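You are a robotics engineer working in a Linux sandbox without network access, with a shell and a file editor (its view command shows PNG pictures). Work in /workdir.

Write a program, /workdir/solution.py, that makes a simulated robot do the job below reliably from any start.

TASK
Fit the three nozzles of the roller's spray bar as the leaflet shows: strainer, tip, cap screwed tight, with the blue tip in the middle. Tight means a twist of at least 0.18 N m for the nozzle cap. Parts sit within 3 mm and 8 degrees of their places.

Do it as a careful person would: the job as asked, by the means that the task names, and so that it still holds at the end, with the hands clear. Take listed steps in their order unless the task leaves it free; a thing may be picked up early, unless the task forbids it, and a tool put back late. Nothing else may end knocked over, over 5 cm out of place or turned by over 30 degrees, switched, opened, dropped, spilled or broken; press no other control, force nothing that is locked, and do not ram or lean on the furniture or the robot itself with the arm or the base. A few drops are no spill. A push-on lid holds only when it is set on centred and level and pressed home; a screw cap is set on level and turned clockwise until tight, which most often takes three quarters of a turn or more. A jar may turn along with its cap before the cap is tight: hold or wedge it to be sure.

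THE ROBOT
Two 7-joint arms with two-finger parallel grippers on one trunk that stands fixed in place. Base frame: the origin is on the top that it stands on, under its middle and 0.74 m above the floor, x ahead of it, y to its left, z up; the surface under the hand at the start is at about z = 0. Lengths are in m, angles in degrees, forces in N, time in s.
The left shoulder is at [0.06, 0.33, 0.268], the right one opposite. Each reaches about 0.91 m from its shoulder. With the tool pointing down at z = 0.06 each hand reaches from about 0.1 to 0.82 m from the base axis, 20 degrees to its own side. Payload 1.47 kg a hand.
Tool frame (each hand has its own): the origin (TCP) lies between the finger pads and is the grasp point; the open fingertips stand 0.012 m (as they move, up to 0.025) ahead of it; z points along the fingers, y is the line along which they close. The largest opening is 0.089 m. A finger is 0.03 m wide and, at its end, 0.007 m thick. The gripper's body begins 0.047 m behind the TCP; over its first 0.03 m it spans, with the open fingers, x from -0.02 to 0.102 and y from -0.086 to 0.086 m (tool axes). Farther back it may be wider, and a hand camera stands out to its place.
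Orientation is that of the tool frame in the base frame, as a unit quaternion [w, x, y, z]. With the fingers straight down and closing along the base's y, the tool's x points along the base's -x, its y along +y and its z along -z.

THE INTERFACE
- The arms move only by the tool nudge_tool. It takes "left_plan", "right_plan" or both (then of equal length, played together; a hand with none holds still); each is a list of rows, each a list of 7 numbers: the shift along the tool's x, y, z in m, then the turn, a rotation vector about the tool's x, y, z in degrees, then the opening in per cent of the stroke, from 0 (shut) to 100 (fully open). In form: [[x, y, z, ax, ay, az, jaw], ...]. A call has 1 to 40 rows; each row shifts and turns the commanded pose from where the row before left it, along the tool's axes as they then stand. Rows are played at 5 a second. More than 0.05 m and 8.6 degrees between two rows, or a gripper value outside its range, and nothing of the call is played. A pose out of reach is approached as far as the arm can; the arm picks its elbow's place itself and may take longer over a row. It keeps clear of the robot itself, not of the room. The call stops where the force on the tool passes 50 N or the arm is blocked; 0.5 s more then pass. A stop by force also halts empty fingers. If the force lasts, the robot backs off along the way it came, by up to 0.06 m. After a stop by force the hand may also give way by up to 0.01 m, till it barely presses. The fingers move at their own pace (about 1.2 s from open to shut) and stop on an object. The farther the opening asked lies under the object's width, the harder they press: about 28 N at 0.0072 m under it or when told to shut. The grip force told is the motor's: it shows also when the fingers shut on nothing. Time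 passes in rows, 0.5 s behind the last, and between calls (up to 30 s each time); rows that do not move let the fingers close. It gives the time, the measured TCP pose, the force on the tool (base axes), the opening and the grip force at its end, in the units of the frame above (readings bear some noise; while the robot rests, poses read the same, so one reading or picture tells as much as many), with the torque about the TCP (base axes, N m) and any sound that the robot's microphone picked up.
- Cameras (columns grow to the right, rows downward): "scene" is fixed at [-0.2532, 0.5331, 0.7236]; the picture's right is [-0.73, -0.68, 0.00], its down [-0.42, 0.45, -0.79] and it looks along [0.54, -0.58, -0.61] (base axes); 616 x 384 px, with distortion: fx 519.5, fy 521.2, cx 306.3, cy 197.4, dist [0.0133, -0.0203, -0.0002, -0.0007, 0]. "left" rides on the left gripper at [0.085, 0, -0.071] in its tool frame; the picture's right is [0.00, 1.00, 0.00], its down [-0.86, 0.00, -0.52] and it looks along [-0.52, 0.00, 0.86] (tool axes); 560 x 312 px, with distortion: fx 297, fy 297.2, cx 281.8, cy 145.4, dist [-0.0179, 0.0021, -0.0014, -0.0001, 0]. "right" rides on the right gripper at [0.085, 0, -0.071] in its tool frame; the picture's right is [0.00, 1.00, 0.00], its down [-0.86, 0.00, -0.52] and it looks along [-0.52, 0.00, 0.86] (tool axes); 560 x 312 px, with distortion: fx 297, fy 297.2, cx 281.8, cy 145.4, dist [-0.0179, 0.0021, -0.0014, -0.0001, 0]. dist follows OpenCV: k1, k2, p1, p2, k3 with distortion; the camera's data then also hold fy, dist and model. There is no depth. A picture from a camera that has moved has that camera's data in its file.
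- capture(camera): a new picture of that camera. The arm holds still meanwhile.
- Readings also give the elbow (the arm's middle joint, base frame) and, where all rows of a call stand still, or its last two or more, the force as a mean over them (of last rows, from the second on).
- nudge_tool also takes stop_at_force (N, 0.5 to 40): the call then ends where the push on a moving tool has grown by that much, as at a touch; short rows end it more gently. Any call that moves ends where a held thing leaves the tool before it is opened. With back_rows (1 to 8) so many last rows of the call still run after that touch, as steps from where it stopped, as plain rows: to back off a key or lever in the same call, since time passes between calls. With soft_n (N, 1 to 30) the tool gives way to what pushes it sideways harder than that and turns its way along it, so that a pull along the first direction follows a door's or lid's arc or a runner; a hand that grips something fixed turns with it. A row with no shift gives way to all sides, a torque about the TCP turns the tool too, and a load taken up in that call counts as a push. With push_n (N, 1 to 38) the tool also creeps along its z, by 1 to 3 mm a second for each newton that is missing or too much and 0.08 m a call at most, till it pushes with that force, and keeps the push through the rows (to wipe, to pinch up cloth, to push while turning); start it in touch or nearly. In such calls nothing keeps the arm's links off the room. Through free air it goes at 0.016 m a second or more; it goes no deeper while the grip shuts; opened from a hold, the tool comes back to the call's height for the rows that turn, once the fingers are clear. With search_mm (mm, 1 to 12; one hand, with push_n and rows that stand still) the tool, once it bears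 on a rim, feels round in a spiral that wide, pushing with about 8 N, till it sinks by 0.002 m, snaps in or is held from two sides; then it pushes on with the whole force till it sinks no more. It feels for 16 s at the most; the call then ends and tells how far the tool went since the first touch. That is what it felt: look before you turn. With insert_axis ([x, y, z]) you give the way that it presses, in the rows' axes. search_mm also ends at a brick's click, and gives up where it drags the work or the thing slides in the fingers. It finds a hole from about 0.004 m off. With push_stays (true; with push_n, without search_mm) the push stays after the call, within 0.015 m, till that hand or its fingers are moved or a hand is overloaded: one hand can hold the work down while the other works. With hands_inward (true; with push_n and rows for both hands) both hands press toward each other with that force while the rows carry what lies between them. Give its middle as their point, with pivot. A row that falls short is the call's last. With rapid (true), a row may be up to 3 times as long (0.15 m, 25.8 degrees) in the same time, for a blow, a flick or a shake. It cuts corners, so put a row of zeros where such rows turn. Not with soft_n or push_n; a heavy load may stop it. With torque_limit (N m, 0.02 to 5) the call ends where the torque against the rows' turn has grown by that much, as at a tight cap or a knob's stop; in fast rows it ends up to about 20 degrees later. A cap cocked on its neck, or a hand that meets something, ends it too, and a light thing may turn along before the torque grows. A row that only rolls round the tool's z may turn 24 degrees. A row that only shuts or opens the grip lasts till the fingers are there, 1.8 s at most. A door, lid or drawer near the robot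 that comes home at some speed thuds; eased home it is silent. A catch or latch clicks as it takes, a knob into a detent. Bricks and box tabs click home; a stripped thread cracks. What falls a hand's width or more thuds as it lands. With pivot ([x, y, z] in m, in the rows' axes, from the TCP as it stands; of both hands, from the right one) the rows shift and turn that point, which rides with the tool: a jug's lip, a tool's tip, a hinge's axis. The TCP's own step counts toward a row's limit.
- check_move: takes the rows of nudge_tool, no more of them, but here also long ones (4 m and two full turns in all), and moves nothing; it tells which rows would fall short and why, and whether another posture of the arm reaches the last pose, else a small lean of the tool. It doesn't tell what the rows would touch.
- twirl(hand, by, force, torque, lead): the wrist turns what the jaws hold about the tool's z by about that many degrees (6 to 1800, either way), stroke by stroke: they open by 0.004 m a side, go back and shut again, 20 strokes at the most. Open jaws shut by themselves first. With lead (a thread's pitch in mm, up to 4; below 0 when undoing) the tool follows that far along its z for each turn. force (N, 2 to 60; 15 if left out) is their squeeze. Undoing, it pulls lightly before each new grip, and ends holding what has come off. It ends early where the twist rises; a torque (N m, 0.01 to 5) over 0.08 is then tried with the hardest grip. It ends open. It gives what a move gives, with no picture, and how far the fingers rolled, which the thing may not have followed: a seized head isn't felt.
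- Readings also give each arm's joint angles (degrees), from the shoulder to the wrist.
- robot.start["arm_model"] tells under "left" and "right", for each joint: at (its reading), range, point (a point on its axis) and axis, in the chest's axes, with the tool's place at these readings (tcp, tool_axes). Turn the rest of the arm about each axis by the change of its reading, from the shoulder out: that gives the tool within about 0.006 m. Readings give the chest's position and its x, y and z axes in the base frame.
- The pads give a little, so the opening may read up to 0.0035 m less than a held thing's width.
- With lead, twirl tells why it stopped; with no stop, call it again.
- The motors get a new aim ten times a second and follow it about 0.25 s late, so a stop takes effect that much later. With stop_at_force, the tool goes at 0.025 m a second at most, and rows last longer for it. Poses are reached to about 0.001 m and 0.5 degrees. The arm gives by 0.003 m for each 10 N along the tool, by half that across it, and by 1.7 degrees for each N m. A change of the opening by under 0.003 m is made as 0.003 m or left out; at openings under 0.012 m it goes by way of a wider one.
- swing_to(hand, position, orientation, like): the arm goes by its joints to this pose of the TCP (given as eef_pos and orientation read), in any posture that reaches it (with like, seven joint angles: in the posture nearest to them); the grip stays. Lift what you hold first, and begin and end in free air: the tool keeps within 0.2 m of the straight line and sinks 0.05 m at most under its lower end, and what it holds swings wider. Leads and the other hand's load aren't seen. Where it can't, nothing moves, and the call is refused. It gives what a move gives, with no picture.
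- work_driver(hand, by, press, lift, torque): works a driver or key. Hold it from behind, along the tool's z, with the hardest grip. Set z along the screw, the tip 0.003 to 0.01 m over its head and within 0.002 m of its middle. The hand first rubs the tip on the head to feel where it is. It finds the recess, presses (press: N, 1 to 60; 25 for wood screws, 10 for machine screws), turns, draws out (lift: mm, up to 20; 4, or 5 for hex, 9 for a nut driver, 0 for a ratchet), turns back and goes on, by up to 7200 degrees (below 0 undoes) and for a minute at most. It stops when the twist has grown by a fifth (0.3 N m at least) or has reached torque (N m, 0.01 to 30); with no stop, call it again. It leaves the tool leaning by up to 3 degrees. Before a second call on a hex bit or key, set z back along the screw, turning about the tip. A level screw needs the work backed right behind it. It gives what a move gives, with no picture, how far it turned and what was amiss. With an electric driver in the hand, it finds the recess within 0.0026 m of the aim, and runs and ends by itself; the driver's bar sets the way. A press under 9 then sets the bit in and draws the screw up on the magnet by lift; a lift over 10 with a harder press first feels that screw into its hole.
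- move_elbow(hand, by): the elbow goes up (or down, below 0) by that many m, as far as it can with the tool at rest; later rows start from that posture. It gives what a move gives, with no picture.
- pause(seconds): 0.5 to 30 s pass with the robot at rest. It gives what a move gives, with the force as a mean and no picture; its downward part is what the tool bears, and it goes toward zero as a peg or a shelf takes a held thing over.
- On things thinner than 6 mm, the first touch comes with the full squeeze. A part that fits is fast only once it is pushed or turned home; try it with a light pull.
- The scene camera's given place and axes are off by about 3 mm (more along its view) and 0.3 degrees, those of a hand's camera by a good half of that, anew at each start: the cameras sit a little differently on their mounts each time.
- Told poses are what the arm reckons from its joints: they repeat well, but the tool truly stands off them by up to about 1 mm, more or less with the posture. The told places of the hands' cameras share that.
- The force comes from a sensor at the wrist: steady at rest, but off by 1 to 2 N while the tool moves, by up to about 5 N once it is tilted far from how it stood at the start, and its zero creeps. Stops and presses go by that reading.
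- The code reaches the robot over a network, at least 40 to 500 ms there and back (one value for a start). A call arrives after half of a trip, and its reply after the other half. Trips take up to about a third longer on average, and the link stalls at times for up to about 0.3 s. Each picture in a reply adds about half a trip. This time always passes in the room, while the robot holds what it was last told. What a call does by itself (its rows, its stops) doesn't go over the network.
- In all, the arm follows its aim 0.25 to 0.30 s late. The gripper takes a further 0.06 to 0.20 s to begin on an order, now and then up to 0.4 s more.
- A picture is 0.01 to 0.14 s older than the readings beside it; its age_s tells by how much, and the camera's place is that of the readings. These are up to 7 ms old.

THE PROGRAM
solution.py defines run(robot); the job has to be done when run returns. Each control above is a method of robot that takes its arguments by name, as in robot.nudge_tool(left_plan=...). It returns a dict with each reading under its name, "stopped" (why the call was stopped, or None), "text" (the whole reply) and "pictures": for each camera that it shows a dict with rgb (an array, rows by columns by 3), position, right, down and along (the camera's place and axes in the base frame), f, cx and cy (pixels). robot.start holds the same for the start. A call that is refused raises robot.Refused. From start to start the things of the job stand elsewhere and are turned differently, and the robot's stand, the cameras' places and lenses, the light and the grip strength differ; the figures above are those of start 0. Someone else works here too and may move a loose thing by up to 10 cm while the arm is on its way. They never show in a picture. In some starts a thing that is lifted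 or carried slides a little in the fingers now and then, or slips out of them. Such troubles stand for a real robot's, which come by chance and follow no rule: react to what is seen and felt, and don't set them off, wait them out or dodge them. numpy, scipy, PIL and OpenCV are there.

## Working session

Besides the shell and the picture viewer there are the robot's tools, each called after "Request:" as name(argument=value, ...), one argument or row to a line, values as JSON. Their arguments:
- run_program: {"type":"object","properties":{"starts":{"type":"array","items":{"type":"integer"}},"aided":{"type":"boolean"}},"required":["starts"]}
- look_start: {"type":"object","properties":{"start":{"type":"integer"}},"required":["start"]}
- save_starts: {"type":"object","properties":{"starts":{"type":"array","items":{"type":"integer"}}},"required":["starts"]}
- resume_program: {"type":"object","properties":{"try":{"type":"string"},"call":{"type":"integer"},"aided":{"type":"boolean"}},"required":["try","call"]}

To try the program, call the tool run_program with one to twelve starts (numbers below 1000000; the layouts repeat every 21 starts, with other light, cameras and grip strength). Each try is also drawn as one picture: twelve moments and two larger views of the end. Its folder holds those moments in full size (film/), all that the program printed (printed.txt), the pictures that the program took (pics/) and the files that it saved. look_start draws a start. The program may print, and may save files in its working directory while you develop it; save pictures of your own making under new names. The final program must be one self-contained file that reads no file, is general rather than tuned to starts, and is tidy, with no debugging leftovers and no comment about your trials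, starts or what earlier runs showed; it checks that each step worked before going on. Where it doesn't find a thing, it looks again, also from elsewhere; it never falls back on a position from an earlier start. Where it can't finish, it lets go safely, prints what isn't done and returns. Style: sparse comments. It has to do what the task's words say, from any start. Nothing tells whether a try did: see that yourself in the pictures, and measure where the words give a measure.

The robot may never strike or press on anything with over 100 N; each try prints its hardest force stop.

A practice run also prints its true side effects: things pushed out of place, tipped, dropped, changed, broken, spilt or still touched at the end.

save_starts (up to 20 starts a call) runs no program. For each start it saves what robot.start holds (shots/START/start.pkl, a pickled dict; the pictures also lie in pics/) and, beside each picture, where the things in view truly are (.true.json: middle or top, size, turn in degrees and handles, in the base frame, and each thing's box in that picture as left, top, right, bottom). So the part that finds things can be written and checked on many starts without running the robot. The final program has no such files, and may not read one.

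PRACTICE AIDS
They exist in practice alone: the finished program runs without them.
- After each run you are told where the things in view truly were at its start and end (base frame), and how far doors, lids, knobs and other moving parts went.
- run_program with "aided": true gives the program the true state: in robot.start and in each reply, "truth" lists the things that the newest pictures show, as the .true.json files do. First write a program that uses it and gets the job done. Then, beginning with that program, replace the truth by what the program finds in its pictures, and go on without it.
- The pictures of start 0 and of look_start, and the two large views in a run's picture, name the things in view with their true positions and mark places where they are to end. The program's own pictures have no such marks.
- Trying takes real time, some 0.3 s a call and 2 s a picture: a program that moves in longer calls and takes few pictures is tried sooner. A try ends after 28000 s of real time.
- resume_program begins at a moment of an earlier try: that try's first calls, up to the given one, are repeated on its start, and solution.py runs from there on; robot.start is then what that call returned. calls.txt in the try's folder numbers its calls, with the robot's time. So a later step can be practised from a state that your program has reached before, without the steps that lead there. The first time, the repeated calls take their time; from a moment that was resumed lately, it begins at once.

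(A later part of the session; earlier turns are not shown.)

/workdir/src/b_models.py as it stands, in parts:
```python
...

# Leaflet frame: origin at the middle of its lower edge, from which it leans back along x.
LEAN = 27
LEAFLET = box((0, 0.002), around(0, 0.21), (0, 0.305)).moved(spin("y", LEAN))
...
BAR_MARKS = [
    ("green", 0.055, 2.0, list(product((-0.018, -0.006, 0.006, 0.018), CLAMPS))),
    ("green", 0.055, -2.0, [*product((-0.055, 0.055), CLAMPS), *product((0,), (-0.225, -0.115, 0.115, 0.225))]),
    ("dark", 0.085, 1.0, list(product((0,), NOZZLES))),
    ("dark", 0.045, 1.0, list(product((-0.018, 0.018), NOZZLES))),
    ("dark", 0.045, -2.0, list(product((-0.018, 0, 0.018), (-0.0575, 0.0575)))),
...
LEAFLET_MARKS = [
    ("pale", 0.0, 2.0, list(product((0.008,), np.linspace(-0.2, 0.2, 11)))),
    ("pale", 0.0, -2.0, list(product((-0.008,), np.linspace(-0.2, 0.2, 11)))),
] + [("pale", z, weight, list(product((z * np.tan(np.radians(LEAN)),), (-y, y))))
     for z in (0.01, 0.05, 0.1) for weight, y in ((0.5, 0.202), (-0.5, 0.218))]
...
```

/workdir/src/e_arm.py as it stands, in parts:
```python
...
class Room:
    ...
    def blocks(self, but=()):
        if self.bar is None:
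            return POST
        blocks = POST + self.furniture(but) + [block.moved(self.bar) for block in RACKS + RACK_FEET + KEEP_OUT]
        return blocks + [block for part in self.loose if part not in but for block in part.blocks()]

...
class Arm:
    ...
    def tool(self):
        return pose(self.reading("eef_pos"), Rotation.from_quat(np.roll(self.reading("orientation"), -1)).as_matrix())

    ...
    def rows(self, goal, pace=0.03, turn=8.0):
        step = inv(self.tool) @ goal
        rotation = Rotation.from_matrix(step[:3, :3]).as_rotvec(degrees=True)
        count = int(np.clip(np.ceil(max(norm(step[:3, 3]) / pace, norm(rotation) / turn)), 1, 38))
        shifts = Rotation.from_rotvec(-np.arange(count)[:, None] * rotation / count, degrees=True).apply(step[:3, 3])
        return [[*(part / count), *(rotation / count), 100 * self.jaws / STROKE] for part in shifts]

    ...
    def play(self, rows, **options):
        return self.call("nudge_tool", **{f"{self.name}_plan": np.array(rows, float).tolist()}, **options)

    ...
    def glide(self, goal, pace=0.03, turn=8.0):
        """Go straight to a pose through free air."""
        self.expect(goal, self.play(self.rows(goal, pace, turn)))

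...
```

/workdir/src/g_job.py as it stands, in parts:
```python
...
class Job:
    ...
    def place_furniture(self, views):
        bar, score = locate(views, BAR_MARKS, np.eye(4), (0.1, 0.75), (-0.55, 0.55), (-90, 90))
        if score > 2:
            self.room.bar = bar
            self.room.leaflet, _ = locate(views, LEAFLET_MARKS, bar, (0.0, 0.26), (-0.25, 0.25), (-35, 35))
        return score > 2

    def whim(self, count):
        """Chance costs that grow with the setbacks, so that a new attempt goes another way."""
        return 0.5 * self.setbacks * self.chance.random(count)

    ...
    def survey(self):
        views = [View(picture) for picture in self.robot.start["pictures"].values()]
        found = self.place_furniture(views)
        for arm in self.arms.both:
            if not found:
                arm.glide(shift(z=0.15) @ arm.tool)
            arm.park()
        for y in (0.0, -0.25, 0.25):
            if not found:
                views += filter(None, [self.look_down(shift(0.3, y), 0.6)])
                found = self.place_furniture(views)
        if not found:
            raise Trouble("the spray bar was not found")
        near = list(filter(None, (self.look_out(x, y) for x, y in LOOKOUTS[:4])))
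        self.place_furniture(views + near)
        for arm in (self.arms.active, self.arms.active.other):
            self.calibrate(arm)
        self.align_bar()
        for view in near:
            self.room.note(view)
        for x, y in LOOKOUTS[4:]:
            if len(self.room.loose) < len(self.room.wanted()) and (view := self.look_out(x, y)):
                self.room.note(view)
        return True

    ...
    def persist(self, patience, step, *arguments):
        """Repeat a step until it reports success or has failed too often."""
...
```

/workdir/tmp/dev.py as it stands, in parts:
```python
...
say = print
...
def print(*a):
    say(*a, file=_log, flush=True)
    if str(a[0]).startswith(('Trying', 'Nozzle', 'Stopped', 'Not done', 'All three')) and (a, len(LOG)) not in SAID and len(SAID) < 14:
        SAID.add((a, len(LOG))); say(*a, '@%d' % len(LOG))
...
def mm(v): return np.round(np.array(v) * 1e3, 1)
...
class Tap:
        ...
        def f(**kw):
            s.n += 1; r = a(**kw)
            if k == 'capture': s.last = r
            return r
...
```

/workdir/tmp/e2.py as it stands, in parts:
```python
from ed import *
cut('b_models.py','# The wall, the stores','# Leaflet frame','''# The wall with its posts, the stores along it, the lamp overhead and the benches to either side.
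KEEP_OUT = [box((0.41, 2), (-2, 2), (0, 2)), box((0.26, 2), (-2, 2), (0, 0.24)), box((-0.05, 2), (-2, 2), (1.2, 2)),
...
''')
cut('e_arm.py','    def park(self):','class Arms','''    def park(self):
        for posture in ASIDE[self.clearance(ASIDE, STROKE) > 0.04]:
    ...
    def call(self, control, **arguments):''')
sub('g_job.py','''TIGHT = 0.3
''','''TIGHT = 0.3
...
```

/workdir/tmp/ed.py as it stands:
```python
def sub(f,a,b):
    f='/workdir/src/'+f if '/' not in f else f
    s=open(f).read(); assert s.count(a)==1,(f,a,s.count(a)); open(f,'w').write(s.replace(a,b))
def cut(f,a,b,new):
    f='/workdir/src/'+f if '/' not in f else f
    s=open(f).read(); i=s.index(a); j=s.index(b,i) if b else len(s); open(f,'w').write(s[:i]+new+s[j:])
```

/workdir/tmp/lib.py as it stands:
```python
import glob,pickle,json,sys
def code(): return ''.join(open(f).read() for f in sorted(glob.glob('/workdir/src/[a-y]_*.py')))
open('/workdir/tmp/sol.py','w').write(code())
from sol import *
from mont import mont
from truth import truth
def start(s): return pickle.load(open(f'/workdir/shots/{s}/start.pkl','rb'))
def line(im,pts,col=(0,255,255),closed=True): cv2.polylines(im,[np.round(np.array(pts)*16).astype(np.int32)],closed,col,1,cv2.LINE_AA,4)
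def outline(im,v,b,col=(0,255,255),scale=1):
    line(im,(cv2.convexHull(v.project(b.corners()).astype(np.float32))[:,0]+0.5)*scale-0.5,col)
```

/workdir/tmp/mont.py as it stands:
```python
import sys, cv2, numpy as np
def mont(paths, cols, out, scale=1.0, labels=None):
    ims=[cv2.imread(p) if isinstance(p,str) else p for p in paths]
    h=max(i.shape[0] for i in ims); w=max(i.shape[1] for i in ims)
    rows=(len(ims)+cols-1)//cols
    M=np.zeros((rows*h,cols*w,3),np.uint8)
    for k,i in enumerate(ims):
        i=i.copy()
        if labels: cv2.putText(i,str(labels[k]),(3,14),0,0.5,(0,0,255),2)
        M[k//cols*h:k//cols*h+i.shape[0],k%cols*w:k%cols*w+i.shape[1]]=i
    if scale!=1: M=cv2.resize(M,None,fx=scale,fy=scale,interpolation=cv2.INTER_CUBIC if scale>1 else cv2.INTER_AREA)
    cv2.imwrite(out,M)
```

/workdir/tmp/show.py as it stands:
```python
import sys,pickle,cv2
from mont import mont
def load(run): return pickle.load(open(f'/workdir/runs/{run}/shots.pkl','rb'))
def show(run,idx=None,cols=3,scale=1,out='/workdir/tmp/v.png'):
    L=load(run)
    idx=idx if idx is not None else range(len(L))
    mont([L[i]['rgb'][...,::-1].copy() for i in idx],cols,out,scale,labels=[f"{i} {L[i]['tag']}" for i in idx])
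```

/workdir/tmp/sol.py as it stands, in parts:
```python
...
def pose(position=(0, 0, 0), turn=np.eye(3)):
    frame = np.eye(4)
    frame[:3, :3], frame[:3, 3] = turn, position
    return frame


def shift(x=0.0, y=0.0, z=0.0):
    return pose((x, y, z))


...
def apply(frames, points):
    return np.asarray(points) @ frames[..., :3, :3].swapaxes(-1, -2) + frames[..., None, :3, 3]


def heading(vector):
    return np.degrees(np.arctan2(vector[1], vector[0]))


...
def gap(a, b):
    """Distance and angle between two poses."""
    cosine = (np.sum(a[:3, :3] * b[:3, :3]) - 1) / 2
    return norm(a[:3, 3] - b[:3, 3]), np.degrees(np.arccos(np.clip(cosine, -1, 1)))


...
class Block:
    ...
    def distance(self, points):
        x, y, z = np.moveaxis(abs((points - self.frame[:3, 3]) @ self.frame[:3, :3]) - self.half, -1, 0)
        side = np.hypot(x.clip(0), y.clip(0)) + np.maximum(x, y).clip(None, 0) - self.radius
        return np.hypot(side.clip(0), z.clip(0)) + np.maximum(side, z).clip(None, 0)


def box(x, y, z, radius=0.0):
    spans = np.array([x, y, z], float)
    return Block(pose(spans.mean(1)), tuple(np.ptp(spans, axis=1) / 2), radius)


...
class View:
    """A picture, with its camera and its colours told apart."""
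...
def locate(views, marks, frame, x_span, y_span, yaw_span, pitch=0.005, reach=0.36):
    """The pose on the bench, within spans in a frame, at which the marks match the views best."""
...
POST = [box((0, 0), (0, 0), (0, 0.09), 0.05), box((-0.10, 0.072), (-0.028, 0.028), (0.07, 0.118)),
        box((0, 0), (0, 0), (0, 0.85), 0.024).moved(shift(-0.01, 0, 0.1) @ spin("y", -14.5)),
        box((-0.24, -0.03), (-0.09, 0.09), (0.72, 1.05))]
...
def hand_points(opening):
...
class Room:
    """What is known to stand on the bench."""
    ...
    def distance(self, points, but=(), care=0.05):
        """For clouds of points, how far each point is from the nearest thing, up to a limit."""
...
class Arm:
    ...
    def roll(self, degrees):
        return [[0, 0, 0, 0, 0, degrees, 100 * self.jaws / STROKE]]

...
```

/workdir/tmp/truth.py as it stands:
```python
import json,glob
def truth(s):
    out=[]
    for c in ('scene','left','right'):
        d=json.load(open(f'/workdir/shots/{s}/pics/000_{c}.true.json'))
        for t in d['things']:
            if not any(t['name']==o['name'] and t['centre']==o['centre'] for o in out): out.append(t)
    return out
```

```bash
cd /workdir; cat runs/036_start60/log.txt | cut -c1-220; ls runs/036_start60 runs/036_start60/pics; cd tmp; python - <<'E'
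from lib import *
fs=sorted(glob.glob('/workdir/runs/036_start60/pics/000_*.png'))
ims=[cv2.resize(cv2.imread(f),(616,384)) for f in fs]
mont(ims,3,'/workdir/tmp/v.png',labels=[f[-14:] for f in fs])
E
python story.py 036_start40 25 45
```

```text
   c1   2.0 l nudge 5 [403.3 452.7 451.7] yaw 180.0 q [-44 -18  18  97   6 100 155] w 88.8 F [-0.3  0.3 -0.3] Mz 0.0  
   c2   4.4 l swing  [319.  687.9 765.2] yaw 139.1 q [-64 -15   7  66   2  73  78] w 88.8 F [-0.5  0.5  0.9] Mz -0.08  
   c3   6.9 l swing  [  60.   582.6 1073.8] yaw -89.8 q [-87 -12  -1  34  -2  46   1] w 88.8 F [-0.8  0.3  1.6] Mz -0.11  
   c4   8.8 r nudge 6 [462.2   0.3 494. ] yaw 179.9 q [  37   36   11   18   -8  126 -139] w 88.8 F [ 0.1  0.1 -0.1] Mz 0.0  
Trying again: the right hand did not get to its place: it fell short.
   c5  10.2 l nudge 6 [  60.   582.5 1077.7] yaw -89.8 q [-87  -4  -2  20  -2  52   0] w 88.8 F [-0.5  0.1  1.7] Mz -0.06  
Trying again: the left hand did not get to its place: it fell short.
   c6  11.4 l nudge 6 [  60.1  583.1 1077.1] yaw -90.1 q [-87  -4  -2  20  -2  52   0] w 88.8 F [-0.5  0.3  1.5] Mz -0.07  
Trying again: the left hand did not get to its place: it fell short.
 > leave
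   c7  12.6 l swing  [  60.9  583.9 1073.3] yaw -89.9 q [-88 -12   0  35  -2  45   1] w 88.8 F [-0.6  0.1  1.6] Mz -0.07  
Not done: nozzle 1 lacks its strainer, red tip, cap; nozzle 2 lacks its strainer, blue tip, cap; nozzle 3 lacks its strainer, red tip, cap.
cpu 0.9921509300000001
runs/036_start60:
calls.txt
film
film.png
log.txt
pics
printed.txt
shots.pkl
solution.py

runs/036_start60/pics:
000_left.json
000_left.png
000_right.json
000_right.png
000_scene.json
000_scene.pngTraceback (most recent call last):
  File "/workdir/tmp/story.py", line 20, in <module>
    out+='\n@%d %s %s %s %s w%s'%(pic,m.group(1)[0].upper(),m.group(2),mode,s,*(w or ['?']))
                                                                       ^^^^
NameError: name 'mode' is not defined
```

Request:
save_starts(
  starts=[60,81,102,123],
)

```text
shots/60: start.pkl, pics/000_scene.true.json, pics/000_right.true.json, pics/000_left.true.json
shots/81: start.pkl, pics/000_scene.true.json, pics/000_right.true.json, pics/000_left.true.json
shots/102: start.pkl, pics/000_scene.true.json, pics/000_right.true.json, pics/000_left.true.json
shots/123: start.pkl, pics/000_scene.true.json, pics/000_right.true.json, pics/000_left.true.json
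```

View /workdir/tmp/v.png

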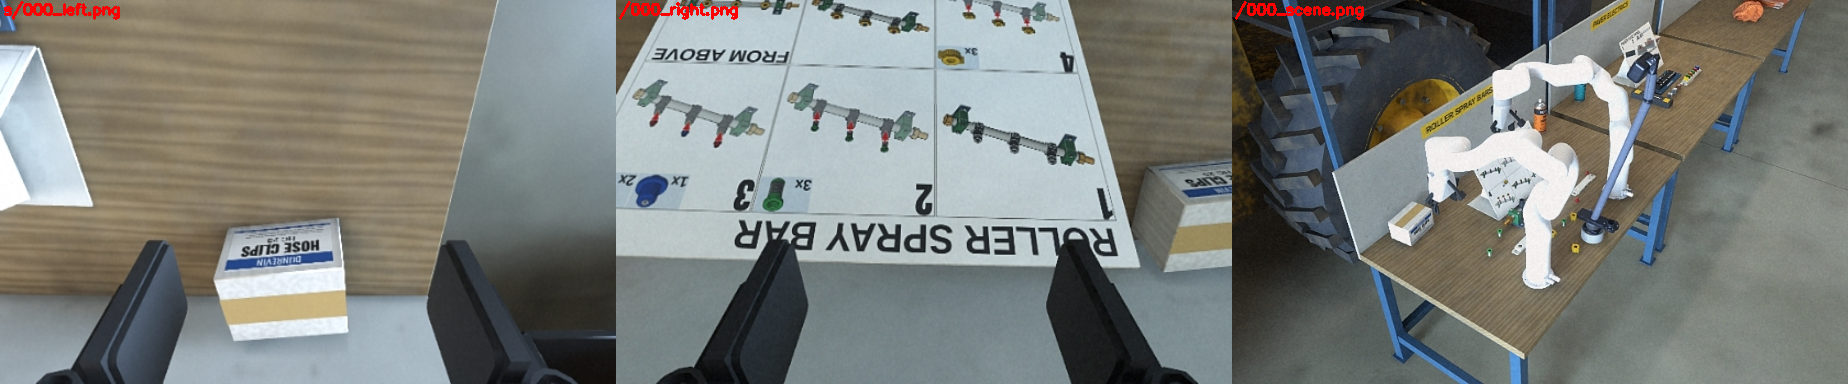

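Request:
save_starts(
  starts=[62,63,64,65,66,67,68,69,70,71,72,73,74,75,76,77,78,79,80,82],
)

```text
shots/62: start.pkl, pics/000_scene.true.json, pics/000_right.true.json, pics/000_left.true.json
shots/63: start.pkl, pics/000_scene.true.json, pics/000_right.true.json, pics/000_left.true.json
shots/64: start.pkl, pics/000_scene.true.json, pics/000_right.true.json, pics/000_left.true.json
shots/65: start.pkl, pics/000_scene.true.json, pics/000_right.true.json, pics/000_left.true.json
shots/66: start.pkl, pics/000_scene.true.json, pics/000_right.true.json, pics/000_left.true.json
shots/67: start.pkl, pics/000_scene.true.json, pics/000_right.true.json, pics/000_left.true.json
shots/68: start.pkl, pics/000_scene.true.json, pics/000_right.true.json, pics/000_left.true.json
shots/69: start.pkl, pics/000_scene.true.json, pics/000_right.true.json, pics/000_left.true.json
shots/70: start.pkl, pics/000_scene.true.json, pics/000_right.true.json, pics/000_left.true.json
shots/71: start.pkl, pics/000_scene.true.json, pics/000_right.true.json, pics/000_left.true.json
shots/72: start.pkl, pics/000_scene.true.json, pics/000_right.true.json, pics/000_left.true.json
shots/73: start.pkl, pics/000_scene.true.json, pics/000_right.true.json, pics/000_left.true.json
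shots/74: start.pkl, pics/000_scene.true.json, pics/000_right.true.json, pics/000_left.true.json
shots/75: start.pkl, pics/000_scene.true.json, pics/000_right.true.json, pics/000_left.true.json
shots/76: start.pkl, pics/000_scene.true.json, pics/000_right.true.json, pics/000_left.true.json
shots/77: start.pkl, pics/000_scene.true.json, pics/000_right.true.json, pics/000_left.true.json
shots/78: start.pkl, pics/000_scene.true.json, pics/000_right.true.json, pics/000_left.true.json
shots/79: start.pkl, pics/000_scene.true.json, pics/000_right.true.json, pics/000_left.true.json
shots/80: start.pkl, pics/000_scene.true.json, pics/000_right.true.json, pics/000_left.true.json
shots/82: start.pkl, pics/000_scene.true.json, pics/000_right.true.json, pics/000_left.true.json
```

Request:
save_starts(
  starts=[83,84,85,86,87,88,89,90,91,92,93,94,95,96,97,98,99,100,101,103],
)

```text
shots/83: start.pkl, pics/000_scene.true.json, pics/000_right.true.json, pics/000_left.true.json
shots/84: start.pkl, pics/000_scene.true.json, pics/000_right.true.json, pics/000_left.true.json
shots/85: start.pkl, pics/000_scene.true.json, pics/000_right.true.json, pics/000_left.true.json
shots/86: start.pkl, pics/000_scene.true.json, pics/000_right.true.json, pics/000_left.true.json
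shots/87: start.pkl, pics/000_scene.true.json, pics/000_right.true.json, pics/000_left.true.json
shots/88: start.pkl, pics/000_scene.true.json, pics/000_right.true.json, pics/000_left.true.json
shots/89: start.pkl, pics/000_scene.true.json, pics/000_right.true.json, pics/000_left.true.json
shots/90: start.pkl, pics/000_scene.true.json, pics/000_right.true.json, pics/000_left.true.json
shots/91: start.pkl, pics/000_scene.true.json, pics/000_right.true.json, pics/000_left.true.json
shots/92: start.pkl, pics/000_scene.true.json, pics/000_right.true.json, pics/000_left.true.json
shots/93: start.pkl, pics/000_scene.true.json, pics/000_right.true.json, pics/000_left.true.json
shots/94: start.pkl, pics/000_scene.true.json, pics/000_right.true.json, pics/000_left.true.json
shots/95: start.pkl, pics/000_scene.true.json, pics/000_right.true.json, pics/000_left.true.json
shots/96: start.pkl, pics/000_scene.true.json, pics/000_right.true.json, pics/000_left.true.json
shots/97: start.pkl, pics/000_scene.true.json, pics/000_right.true.json, pics/000_left.true.json
shots/98: start.pkl, pics/000_scene.true.json, pics/000_right.true.json, pics/000_left.true.json
shots/99: start.pkl, pics/000_scene.true.json, pics/000_right.true.json, pics/000_left.true.json
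shots/100: start.pkl, pics/000_scene.true.json, pics/000_right.true.json, pics/000_left.true.json
shots/101: start.pkl, pics/000_scene.true.json, pics/000_right.true.json, pics/000_left.true.json
shots/103: start.pkl, pics/000_scene.true.json, pics/000_right.true.json, pics/000_left.true.json
```

```bash
cd /workdir/tmp; cat > t31.py <<'E'
from view import *
import os, multiprocessing as mp
# true bar / leaflet per layout from logged runs
TB={}
if os.path.exists('layouts.pkl'): TB=pickle.load(open('layouts.pkl','rb'))
else:
    for d in sorted(glob.glob('/workdir/runs/03[456]_*'))+sorted(glob.glob('/workdir/runs/02*')):
        s=int(d.split('start')[1])%21
        if s in TB or not os.path.exists(d+'/shots.pkl'): continue
        L=load(os.path.basename(d))
        if len(L)>20 and L[20].get('bar') is not None: TB[s]=(L[20]['bar'],L[20]['leaflet'])
    pickle.dump(TB,open('layouts.pkl','wb'))
print(sorted(TB))
def job(s):
    S=start(s); views=[View(p) for p in S['pictures'].values()]
    bar,score=locate(views,BAR_MARKS,np.eye(4),(0.1,0.75),(-0.55,0.55),(-90,90))
    leaf,ls=locate(views,LEAFLET_MARKS,bar,(0.0,0.26),(-0.25,0.25),(-35,35))
    z=[S[h+'_eef_pos'][2] for h in ('left','right')]
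    if s%21 not in TB: return s,score,None,ls,None,z,None
    b,l=TB[s%21]; room=Room(b,l); cl=[]
    for h in ('left','right'):
        T=pose(S[h+'_eef_pos'],Rotation.from_quat(np.roll(S[h+'_orientation'],-1)).as_matrix()); cl.append(room.distance(apply(T,hand_points(0.089))[None],care=0.2).min())
    return s,score,gap(bar,b),ls,gap(leaf,l),z,cl
R=mp.Pool(2).map(job,sorted(int(d) for d in os.listdir('/workdir/shots')))
for s,sc,g,ls,gl,z,cl in sorted(R,key=lambda r:r[1]):
    if g is None or sc<2.8 or g[0]>0.012 or gl[0]>0.04 or gl[1]>8: print(s,s%21,'%.2f'%sc,g and '%.0f %.1f'%(g[0]*1e3,g[1]),'leaf %.2f'%ls,gl and '%.0f %.1f'%(gl[0]*1e3,gl[1]),np.round(z,2),cl and np.round(cl,3))
print(len(R),np.percentile([r[1] for r in R],(0,10,50,100)),np.percentile([r[5] for r in R],(0,50,100)),np.percentile([r[6] for r in R if r[6]],(0,10,50)))
E
time python t31.py
```

```text
[0, 1, 2, 3, 4, 5, 6, 7, 8, 9, 10, 11, 12, 13, 14, 15, 16, 17, 18, 19, 20]
60 18 1.50 385 46.6 leaf 1.41 272 28.5 [0.3  0.36] [0.176 0.089]
30 9 2.38 11 1.5 leaf 3.61 5 1.5 [0.36 0.34] [0.133 0.08 ]
35 14 2.77 1 0.0 leaf 5.98 4 0.0 [0.3  0.33] [0.114 0.1  ]
11 11 5.84 12 1.5 leaf 3.42 1 0.0 [0.34 0.35] [0.2   0.125]
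84 [1.50393221 3.24137313 4.94161742 7.31949878] [0.2559  0.33595 0.3862 ] [0.01227494 0.06889829 0.17807687]
real	0m19.525s
user	0m29.735s
sys	0m1.763s
```

```bash
cd /workdir/tmp; grep -n "score > 2\|shift(z=0.15)\|return POST$" ../src/*.py; python - <<'E'
from ed import *
sub('b_models.py','''
# Leaflet frame:''','''# Base frame: where the furniture may stand while it is not yet found.
UNSEEN = box((0.15, 2), (-2, 2), (0, 0.3))

# Leaflet frame:''')
sub('e_arm.py','''            return POST
''','''            return POST + [UNSEEN]
''')
cut('g_job.py','        if score > 2:','    def whim(','''        if score < 2.7:
            return False
        self.room.bar = bar
        self.room.leaflet, _ = locate(views, LEAFLET_MARKS, bar, (0.0, 0.26), (-0.25, 0.25), (-35, 35))
        return True

''')
sub('g_job.py','''            if not found:
                arm.glide(shift(z=0.15) @ arm.tool)
''','''            if not found and arm.tool[2, 3] < 0.37:
                arm.play(arm.rows(shift(z=0.38 - arm.tool[2, 3]) @ arm.tool))
''')
E
sed -n '/def place_furniture/,/def calibrate/p' ../src/g_job.py
cat > x_blind.py <<'E'

# test hook: start pictures do not show the bar; stop after the survey
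_pf = Job.place_furniture
def pf(self, views):
    if len(views) == 3: return False
    r = _pf(self, views); say('views', len(views), r, '%.2f' % locate(views, BAR_MARKS, np.eye(4), (0.1, 0.75), (-0.55, 0.55), (-90, 90))[1], r and mm(self.room.bar[:2, 3]), r and mm(self.room.leaflet[:2, 3])); return r
Job.place_furniture = pf
Job.work = lambda self: say(self.persist(3, self.survey), len(self.room.loose), mm(self.room.bar[:2, 3]))
E
./build.sh tmp/x_blind.py; python - <<'E'
from lib import *
TB=pickle.load(open('layouts.pkl','rb'))
for s in sorted(TB): print(s,(TB[s][0][:2,3]*1e3).round(),round(heading(TB[s][0][:,0])),end=' | ')
E
```

```text
../src/e_arm.py:29:            return POST
../src/g_job.py:27:        if score > 2:
../src/g_job.py:30:        return score > 2
../src/g_job.py:54:                arm.glide(shift(z=0.15) @ arm.tool)
    def place_furniture(self, views):
        bar, score = locate(views, BAR_MARKS, np.eye(4), (0.1, 0.75), (-0.55, 0.55), (-90, 90))
        if score < 2.7:
            return False
        self.room.bar = bar
        self.room.leaflet, _ = locate(views, LEAFLET_MARKS, bar, (0.0, 0.26), (-0.25, 0.25), (-35, 35))
        return True

    def whim(self, count):
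        """Chance costs that grow with the setbacks, so that a new attempt goes another way."""
        return 0.5 * self.setbacks * self.chance.random(count)

    def look_down(self, place, height, past=()):
        """A picture from above a place, slanting if need be to reach it or to see past some blocks."""
        ways = list(product(range(0, 360, 45), (8, 30)))
        slopes = np.array([place @ spin("z", yaw) @ spin("y", slant) for yaw, slant in ways])
        costs = [abs(np.sin(np.radians(yaw))) + slant / 15 for yaw, slant in ways] + self.whim(len(ways))
        if past:
            sights = apply(slopes, list(product([0], [0], np.arange(0.03, 0.12, 0.01))))
            costs += 5 * ramp(np.min([block.distance(sights) for block in past], axis=(0, 2)), 0.02, 0.005)
        return self.arms.look_from(slopes @ shift(z=height) @ DOWN @ inv(LENS), costs)

    def look_out(self, x, y):
        return self.look_down(self.room.bar @ shift(x, y), 0.42)

    def survey(self):
        views = [View(picture) for picture in self.robot.start["pictures"].values()]
        found = self.place_furniture(views)
        for arm in self.arms.both:
            if not found and arm.tool[2, 3] < 0.37:
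                arm.play(arm.rows(shift(z=0.38 - arm.tool[2, 3]) @ arm.tool))
            arm.park()
        for y in (0.0, -0.25, 0.25):
            if not found:
                views += filter(None, [self.look_down(shift(0.3, y), 0.6)])
                found = self.place_furniture(views)
        if not found:
            raise Trouble("the spray bar was not found")
        near = list(filter(None, (self.look_out(x, y) for x, y in LOOKOUTS[:4])))
        self.place_furniture(views + near)
        for arm in (self.arms.active, self.arms.active.other):
            self.calibrate(arm)
        self.align_bar()
        for view in near:
            self.room.note(view)
        for x, y in LOOKOUTS[4:]:
            if len(self.room.loose) < len(self.room.wanted()) and (view := self.look_out(x, y)):
                self.room.note(view)
        return True

    def calibrate(self, arm):
1623 solution.py
0 [329.   1.] 0 | 1 [ 375. -120.] 45 | 2 [331. -50.] 0 | 3 [ 330. -100.] 0 | 4 [330. -50.] 0 | 5 [ 330. -100.] 0 | 6 [ 445. -191.] 45 | 7 [330. -50.] 0 | 8 [330. 100.] 0 | 9 [ 330. -200.] 0 | 10 [ 330. -150.] 0 | 11 [446. 192.] -45 | 12 [330. -99.] 0 | 13 [445. 190.] -45 | 14 [ 280. -149.] 0 | 15 [330. -50.] 0 | 16 [330.   0.] 0 | 17 [ 280. -150.] 0 | 18 [330. -49.] 0 | 19 [ 374. -191.] 45 | 20 [375. 121.] -45 | 
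```

Request:
run_program(
  starts=[60,6,13,9,20],
  aided=true,
)

```text
start 60: the program ran to its end; ended at 138 s after 79 calls; force stops 0; side effects: none; picture: runs/040_start60/film.png
truly, at the start (base frame, m): nozzle strainer middle [0.294, 0.346, 0.016], turned -144.0 degrees; nozzle strainer middle [0.331, 0.229, 0.016], turned 46.0 degrees; nozzle strainer middle [0.137, 0.015, 0.016], turned 4.0 degrees; nozzle cap middle [0.128, -0.051, 0.009], turned 140.0 degrees; nozzle cap middle [0.017, 0.115, 0.009], turned 156.0 degrees; nozzle cap middle [0.147, 0.096, 0.009], turned -143.0 degrees; spray bar leaflet middle [0.482, -0.059, 0.133], turned -92.0 degrees; hose clips box middle [0.665, 0.42, 0.045], turned -84.0 degrees
truly, at the end (base frame, m): nozzle strainer middle [0.294, 0.346, 0.016], turned -144.0 degrees; nozzle strainer middle [0.331, 0.229, 0.016], turned 46.0 degrees; blue spray tip middle [0.082, -0.121, 0.011], turned 164.0 degrees; nozzle strainer middle [0.137, 0.015, 0.016], turned 4.0 degrees; nozzle cap middle [0.128, -0.051, 0.009], turned 140.0 degrees; nozzle cap middle [0.017, 0.115, 0.009], turned 156.0 degrees; nozzle cap middle [0.147, 0.096, 0.009], turned -143.0 degrees
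views 4 True 4.09 [330. -45.] [390. -55.]
views 8 True 9.54 [330. -45.] [390. -55.]
True 9 [329.9 -48.8]
Not done: nozzle 1 lacks its strainer, red tip, cap; nozzle 2 lacks its strainer, blue tip, cap; nozzle 3 lacks its strainer, red tip, cap. @17

start 6: the program ran to its end; ended at 7 s after 5 calls; force stops 3, the hardest at 112 N; side effects: none; picture: runs/040_start6/film.png
truly, at the start (base frame, m): nozzle strainer middle [0.284, -0.309, 0.016], turned 130.0 degrees; red spray tip middle [0.366, -0.469, 0.011], turned 136.0 degrees; nozzle strainer middle [0.1, -0.231, 0.016], turned -163.0 degrees; blue spray tip middle [0.368, -0.336, 0.011], turned 65.0 degrees; nozzle strainer middle [0.323, -0.415, 0.016], turned 86.0 degrees; red spray tip middle [0.504, -0.304, 0.011], turned -55.0 degrees; nozzle cap middle [0.206, -0.292, 0.009], turned -52.0 degrees; nozzle cap middle [0.323, -0.16, 0.009], turned -98.0 degrees; nozzle cap middle [0.493, -0.548, 0.009], turned 50.0 degrees; spray bar leaflet middle [0.624, -0.051, 0.133], turned -29.0 degrees
truly, at the end (base frame, m): nozzle strainer middle [0.284, -0.309, 0.016], turned 130.0 degrees; red spray tip middle [0.366, -0.469, 0.011], turned 136.0 degrees; nozzle strainer middle [0.1, -0.231, 0.016], turned -163.0 degrees; blue spray tip middle [0.368, -0.336, 0.011], turned 65.0 degrees; nozzle strainer middle [0.323, -0.415, 0.016], turned 86.0 degrees; red spray tip middle [0.504, -0.304, 0.011], turned -55.0 degrees; nozzle cap middle [0.206, -0.292, 0.009], turned -52.0 degrees; nozzle cap middle [0.323, -0.16, 0.009], turned -98.0 degrees; nozzle cap middle [0.493, -0.548, 0.009], turned 50.0 degrees
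Trying again: the left hand did not get to its place: stopped (left hand): the force on the tool passed its limit at 50 N (the readings are from after the stop); the commanded pose is now the measured one. @0
Trying again: the left hand did not get to its place: stopped (left hand): the force on the tool passed its limit at 112 N (the readings are from after the stop); the commanded pose is now the measured one. @0
Trying again: the left hand did not get to its place: stopped (left hand): the force on the tool passed its limit at 80 N (the readings are from after the stop); the commanded pose is now the measured one. @0
Traceback (most recent call last):
  File "solution.py", line 1613, in run
    try: _run(Tap(robot))
         ~~~~^^^^^^^^^^^^
  File "solution.py", line 1532, in run
    job.work()
    ~~~~~~~~^^
  File "solution.py", line 1623, in <lambda>
    Job.work = lambda self: say(self.persist(3, self.survey), len(self.room.loose), mm(self.room.bar[:2, 3]))
                                                                                       ~~~~~~~~~~~~~^^^^^^^
TypeError: 'NoneType' object is not subscriptable

start 13: the program ran to its end; ended at 14 s after 7 calls; force stops 3, the hardest at 59 N; side effects: none; picture: runs/040_start13/film.png
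truly, at the start (base frame, m): nozzle strainer middle [0.501, 0.612, 0.016], turned -6.0 degrees; red spray tip middle [0.277, 0.085, 0.011], turned -45.0 degrees; nozzle strainer middle [0.337, 0.507, 0.016], turned -12.0 degrees; blue spray tip middle [0.261, 0.175, 0.015], turned -158.0 degrees; nozzle strainer middle [0.41, 0.33, 0.016], turned 97.0 degrees; red spray tip middle [0.076, 0.077, 0.011], turned -160.0 degrees; nozzle cap middle [0.34, 0.184, 0.009], turned -13.0 degrees; nozzle cap middle [0.275, 0.349, 0.009], turned 49.0 degrees; nozzle cap middle [0.378, 0.257, 0.009], turned 126.0 degrees; spray bar leaflet middle [0.616, 0.115, 0.133], turned -151.0 degrees
truly, at the end (base frame, m): nozzle strainer middle [0.501, 0.612, 0.016], turned -6.0 degrees; red spray tip middle [0.277, 0.085, 0.011], turned -45.0 degrees; nozzle strainer middle [0.337, 0.507, 0.016], turned -12.0 degrees; blue spray tip middle [0.261, 0.175, 0.015], turned -158.0 degrees; nozzle strainer middle [0.41, 0.33, 0.016], turned 97.0 degrees; red spray tip middle [0.076, 0.077, 0.011], turned -160.0 degrees; nozzle cap middle [0.34, 0.184, 0.009], turned -13.0 degrees; nozzle cap middle [0.275, 0.349, 0.009], turned 49.0 degrees; nozzle cap middle [0.378, 0.257, 0.009], turned 126.0 degrees
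Trying again: the right hand did not get to its place: stopped (right hand): the force on the tool passed its limit at 56 N (the readings are from after the stop); the commanded pose is now the measured one. @0
Trying again: the right hand did not get to its place: stopped (right hand): the force on the tool passed its limit at 59 N (the readings are from after the stop); the commanded pose is now the measured one. @0
Traceback (most recent call last):
  File "solution.py", line 1613, in run
    try: _run(Tap(robot))
         ~~~~^^^^^^^^^^^^
  File "solution.py", line 1532, in run
    job.work()
    ~~~~~~~~^^
  File "solution.py", line 1623, in <lambda>
    Job.work = lambda self: say(self.persist(3, self.survey), len(self.room.loose), mm(self.room.bar[:2, 3]))
                                                                                       ~~~~~~~~~~~~~^^^^^^^
TypeError: 'NoneType' object is not subscriptable

start 9: the program ran to its end; ended at 151 s after 77 calls; force stops 0; side effects: none; picture: runs/040_start9/film.png
truly, at the start (base frame, m): nozzle strainer middle [0.284, 0.21, 0.016], turned 25.0 degrees; red spray tip middle [0.294, -0.456, 0.011], turned 87.0 degrees; nozzle strainer middle [0.218, -0.144, 0.016], turned 67.0 degrees; blue spray tip middle [0.289, -0.114, 0.011], turned -175.0 degrees; nozzle strainer middle [0.271, -0.243, 0.016], turned -42.0 degrees; nozzle cap middle [0.391, 0.094, 0.009], turned 64.0 degrees; nozzle cap middle [0.107, -0.136, 0.009], turned -92.0 degrees; nozzle cap middle [0.11, -0.217, 0.009], turned -170.0 degrees; spray bar leaflet middle [0.512, -0.26, 0.133], turned -101.0 degrees; hose clips box middle [0.665, 0.27, 0.045], turned -84.0 degrees
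truly, at the end (base frame, m): nozzle strainer middle [0.284, 0.21, 0.016], turned 25.0 degrees; nozzle strainer middle [0.218, -0.144, 0.016], turned 67.0 degrees; blue spray tip middle [0.289, -0.114, 0.011], turned -175.0 degrees; nozzle strainer middle [0.271, -0.243, 0.016], turned -42.0 degrees; red spray tip middle [0.034, -0.448, 0.011], turned -6.0 degrees; nozzle cap middle [0.391, 0.094, 0.009], turned 64.0 degrees; nozzle cap middle [0.107, -0.136, 0.009], turned -92.0 degrees; nozzle cap middle [0.11, -0.217, 0.009], turned -170.0 degrees
views 4 True 7.73 [ 330. -200.] [ 420. -240.]
views 8 True 12.34 [ 330. -200.] [ 420. -240.]
True 9 [ 329.7 -199.9]
Not done: nozzle 1 lacks its strainer, red tip, cap; nozzle 2 lacks its strainer, blue tip, cap; nozzle 3 lacks its strainer, red tip, cap. @20

start 20: the program ran to its end; ended at 12 s after 7 calls; force stops 3, the hardest at 58 N; side effects: none; picture: runs/040_start20/film.png
truly, at the start (base frame, m): nozzle strainer middle [0.573, 0.423, 0.016], turned -143.0 degrees; red spray tip middle [0.162, -0.01, 0.011], turned 28.0 degrees; nozzle strainer middle [0.326, 0.14, 0.016], turned -3.0 degrees; blue spray tip middle [0.347, 0.042, 0.011], turned 87.0 degrees; nozzle strainer middle [0.598, 0.207, 0.016], turned -68.0 degrees; red spray tip middle [0.204, -0.091, 0.011], turned -60.0 degrees; nozzle cap middle [0.285, 0.184, 0.009], turned -71.0 degrees; nozzle cap middle [0.32, 0.251, 0.009], turned 174.0 degrees; nozzle cap middle [0.041, 0.102, 0.009], turned 152.0 degrees; spray bar leaflet middle [0.57, -0.019, 0.133], turned -134.0 degrees
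truly, at the end (base frame, m): nozzle strainer middle [0.573, 0.423, 0.016], turned -143.0 degrees; red spray tip middle [0.162, -0.01, 0.011], turned 28.0 degrees; nozzle strainer middle [0.326, 0.14, 0.016], turned -3.0 degrees; blue spray tip middle [0.347, 0.042, 0.011], turned 87.0 degrees; nozzle strainer middle [0.598, 0.207, 0.016], turned -68.0 degrees; red spray tip middle [0.204, -0.091, 0.011], turned -60.0 degrees; nozzle cap middle [0.285, 0.184, 0.009], turned -71.0 degrees; nozzle cap middle [0.32, 0.251, 0.009], turned 174.0 degrees; nozzle cap middle [0.041, 0.102, 0.009], turned 152.0 degrees
Trying again: the right hand did not get to its place: stopped (right hand): the force on the tool passed its limit at 57 N (the readings are from after the stop); the commanded pose is now the measured one. @0
Trying again: the right hand did not get to its place: stopped (right hand): the force on the tool passed its limit at 56 N (the readings are from after the stop); the commanded pose is now the measured one. @0
Trying again: the right hand did not get to its place: stopped (right hand): the force on the tool passed its limit at 58 N (the readings are from after the stop); the commanded pose is now the measured one. @0
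Traceback (most recent call last):
  File "solution.py", line 1613, in run
    try: _run(Tap(robot))
         ~~~~^^^^^^^^^^^^
  File "solution.py", line 1532, in run
    job.work()
    ~~~~~~~~^^
  File "solution.py", line 1623, in <lambda>
    Job.work = lambda self: say(self.persist(3, self.survey), len(self.room.loose), mm(self.room.bar[:2, 3]))
                                                                                       ~~~~~~~~~~~~~^^^^^^^
TypeError: 'NoneType' object is not subscriptable
```

```bash
cd /workdir; for s in 6 13 20; do grep '^   c' runs/040_start$s/log.txt | cut -c1-150; echo; done; cd tmp; python - <<'E'
from lib import *
TB=pickle.load(open('layouts.pkl','rb'))
ims=[]
for s in (6,13,20):
    fs=sorted(glob.glob(f'/workdir/runs/040_start{s}/film/*.png')); ims.append(cv2.resize(cv2.imread(fs[-1]),(616,384)))
mont(ims,3,'/workdir/tmp/v.png',labels=['6','13','20'])
for s in sorted(TB): print(s,(apply(inv(TB[s][0]),[(0,0,0),(0.06,0.33,0),(0.06,-0.33,0)])[:,0]*1e3).round(),end=' | ')
E
```

```text
   c1   1.1 l nudge 2 [387.2 -57.4 379.7] yaw 180.0 q [  46    7    4   84    0   89 -130] w 88.8 F [ 0.1  0.1 -0.3] Mz 0.0  
   c2   3.4 l swing  [558.8 511.2 741. ] yaw -55.2 q [-22  -2   2  58   0  68 -65] w 88.8 F [-0.2 -0.8  0.2] Mz 0.02  
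   c3   4.7 l swing  [443.4 632.5 841.8] yaw -34.5 q [-30  -4  -7  51  -1  62 -47] w 88.8 F [5.5 1.4 0.9] Mz -0.02 stopped (left hand): the force on t
   c4   5.9 l swing  [431.6 659.4 862.3] yaw -18.6 q [-46  -1  11  47 -18  61 -22] w 88.8 F [42.  -1.5  1.5] Mz 3.01 stopped (left hand): the force on
   c5   7.0 l swing  [428.7 663.1 863.1] yaw -19.4 q [-44  -1   9  48 -21  60 -23] w 88.8 F [ 4.6 -1.3  0.2] Mz 0.35 stopped (left hand): the force on

   c1   1.2 l nudge 2 [399.8 500.5 379.8] yaw -179.9 q [-50 -19  18 110   6  88 148] w 88.8 F [ 0.1 -0.2 -0.2] Mz 0.0  
   c2   3.7 l swing  [312.6 722.9 740.8] yaw 140.0 q [-67 -15   7  72   2  67  74] w 88.8 F [0.9 0.6 0.1] Mz 0.06  
   c3   6.1 l swing  [  59.7  583.5 1074. ] yaw -89.2 q [-87 -12  -1  35  -3  45   1] w 88.8 F [2.  0.7 0.1] Mz 0.28  
   c4   9.2 r swing  [ 567.  -506.1  739.1] yaw 55.4 q [  9  -2 -27  58  -2  67 -63] w 88.8 F [-0.3  0.   0.5] Mz 0.03  
   c5  11.0 r swing  [ 441.5 -646.5  847.9] yaw 29.7 q [-20  -4 -15  52  -9  59 -38] w 88.8 F [1.4 2.7 0.9] Mz -0.32 stopped (right hand): the force o
   c6  12.4 r swing  [ 436.  -662.5  857. ] yaw 22.6 q [-21  -2 -14  50 -18  59 -27] w 88.8 F [ 0.2 -0.2  0. ] Mz 0.05 stopped (right hand): the force
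   c7  13.8 r swing  [ 429.4 -674.   866.6] yaw 17.2 q [-22   0 -13  47 -25  59 -18] w 88.8 F [0.3 0.7 1.5] Mz 0.0 stopped (right hand): the force on 

   c1   2.5 l swing  [323.1 652.7 749.7] yaw 137.1 q [-75 -24  14  77   9  70  73] w 88.9 F [ 0.1  0.9 -0.7] Mz -0.04  
   c2   4.7 l swing  [  59.6  582.8 1073.9] yaw -90.2 q [-85 -11  -2  33  -3  46   1] w 88.9 F [ 1.2  1.8 -1.1] Mz 0.19  
   c3   5.5 r nudge 1 [317.8  40.4 380.1] yaw 180.0 q [  50   -4    5   97    0   88 -125] w 88.9 F [ 0.4 -0.5  0. ] Mz -0.01  
   c4   8.4 r swing  [ 543.1 -478.3  738.6] yaw 56.5 q [-19  -8   2  66   0  66 -63] w 88.9 F [ 0.3 -0.2 -0.3] Mz 0.02  
   c5  10.1 r swing  [ 333.4 -649.5  924.4] yaw 27.9 q [-53 -10   4  51  -4  55 -28] w 81.5 F [ 4.5  6.8 -4.2] Mz -0.65 stopped (right hand): the forc
   c6  11.2 r swing  [ 325.5 -648.7  937.6] yaw 27.9 q [-54 -10   6  51  -9  53 -20] w 68.9 F [ 5.   5.5 -4.8] Mz -0.6 stopped (right hand): the force
   c7  12.4 r swing  [ 319.1 -647.7  948.5] yaw 29.6 q [-55 -10   7  50 -13  52 -15] w 59.2 F [ 9.7  3.4 -0.9] Mz -0.32 stopped (right hand): the forc

0 [-329. -269. -269.] | 1 [-180.   96. -371.] | 2 [-331. -270. -271.] | 3 [-330. -271. -269.] | 4 [-330. -270. -270.] | 5 [-330. -270. -270.] | 6 [-180.   96. -371.] | 7 [-330. -271. -270.] | 8 [-330. -270. -270.] | 9 [-330. -270. -270.] | 10 [-330. -270. -270.] | 11 [-180. -371.   96.] | 12 [-330. -270. -270.] | 13 [-180. -371.   96.] | 14 [-280. -220. -220.] | 15 [-330. -270. -270.] | 16 [-330. -270. -270.] | 17 [-280. -221. -220.] | 18 [-330. -269. -270.] | 19 [-130.  146. -321.] | 20 [-180. -371.   96.] | 
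```

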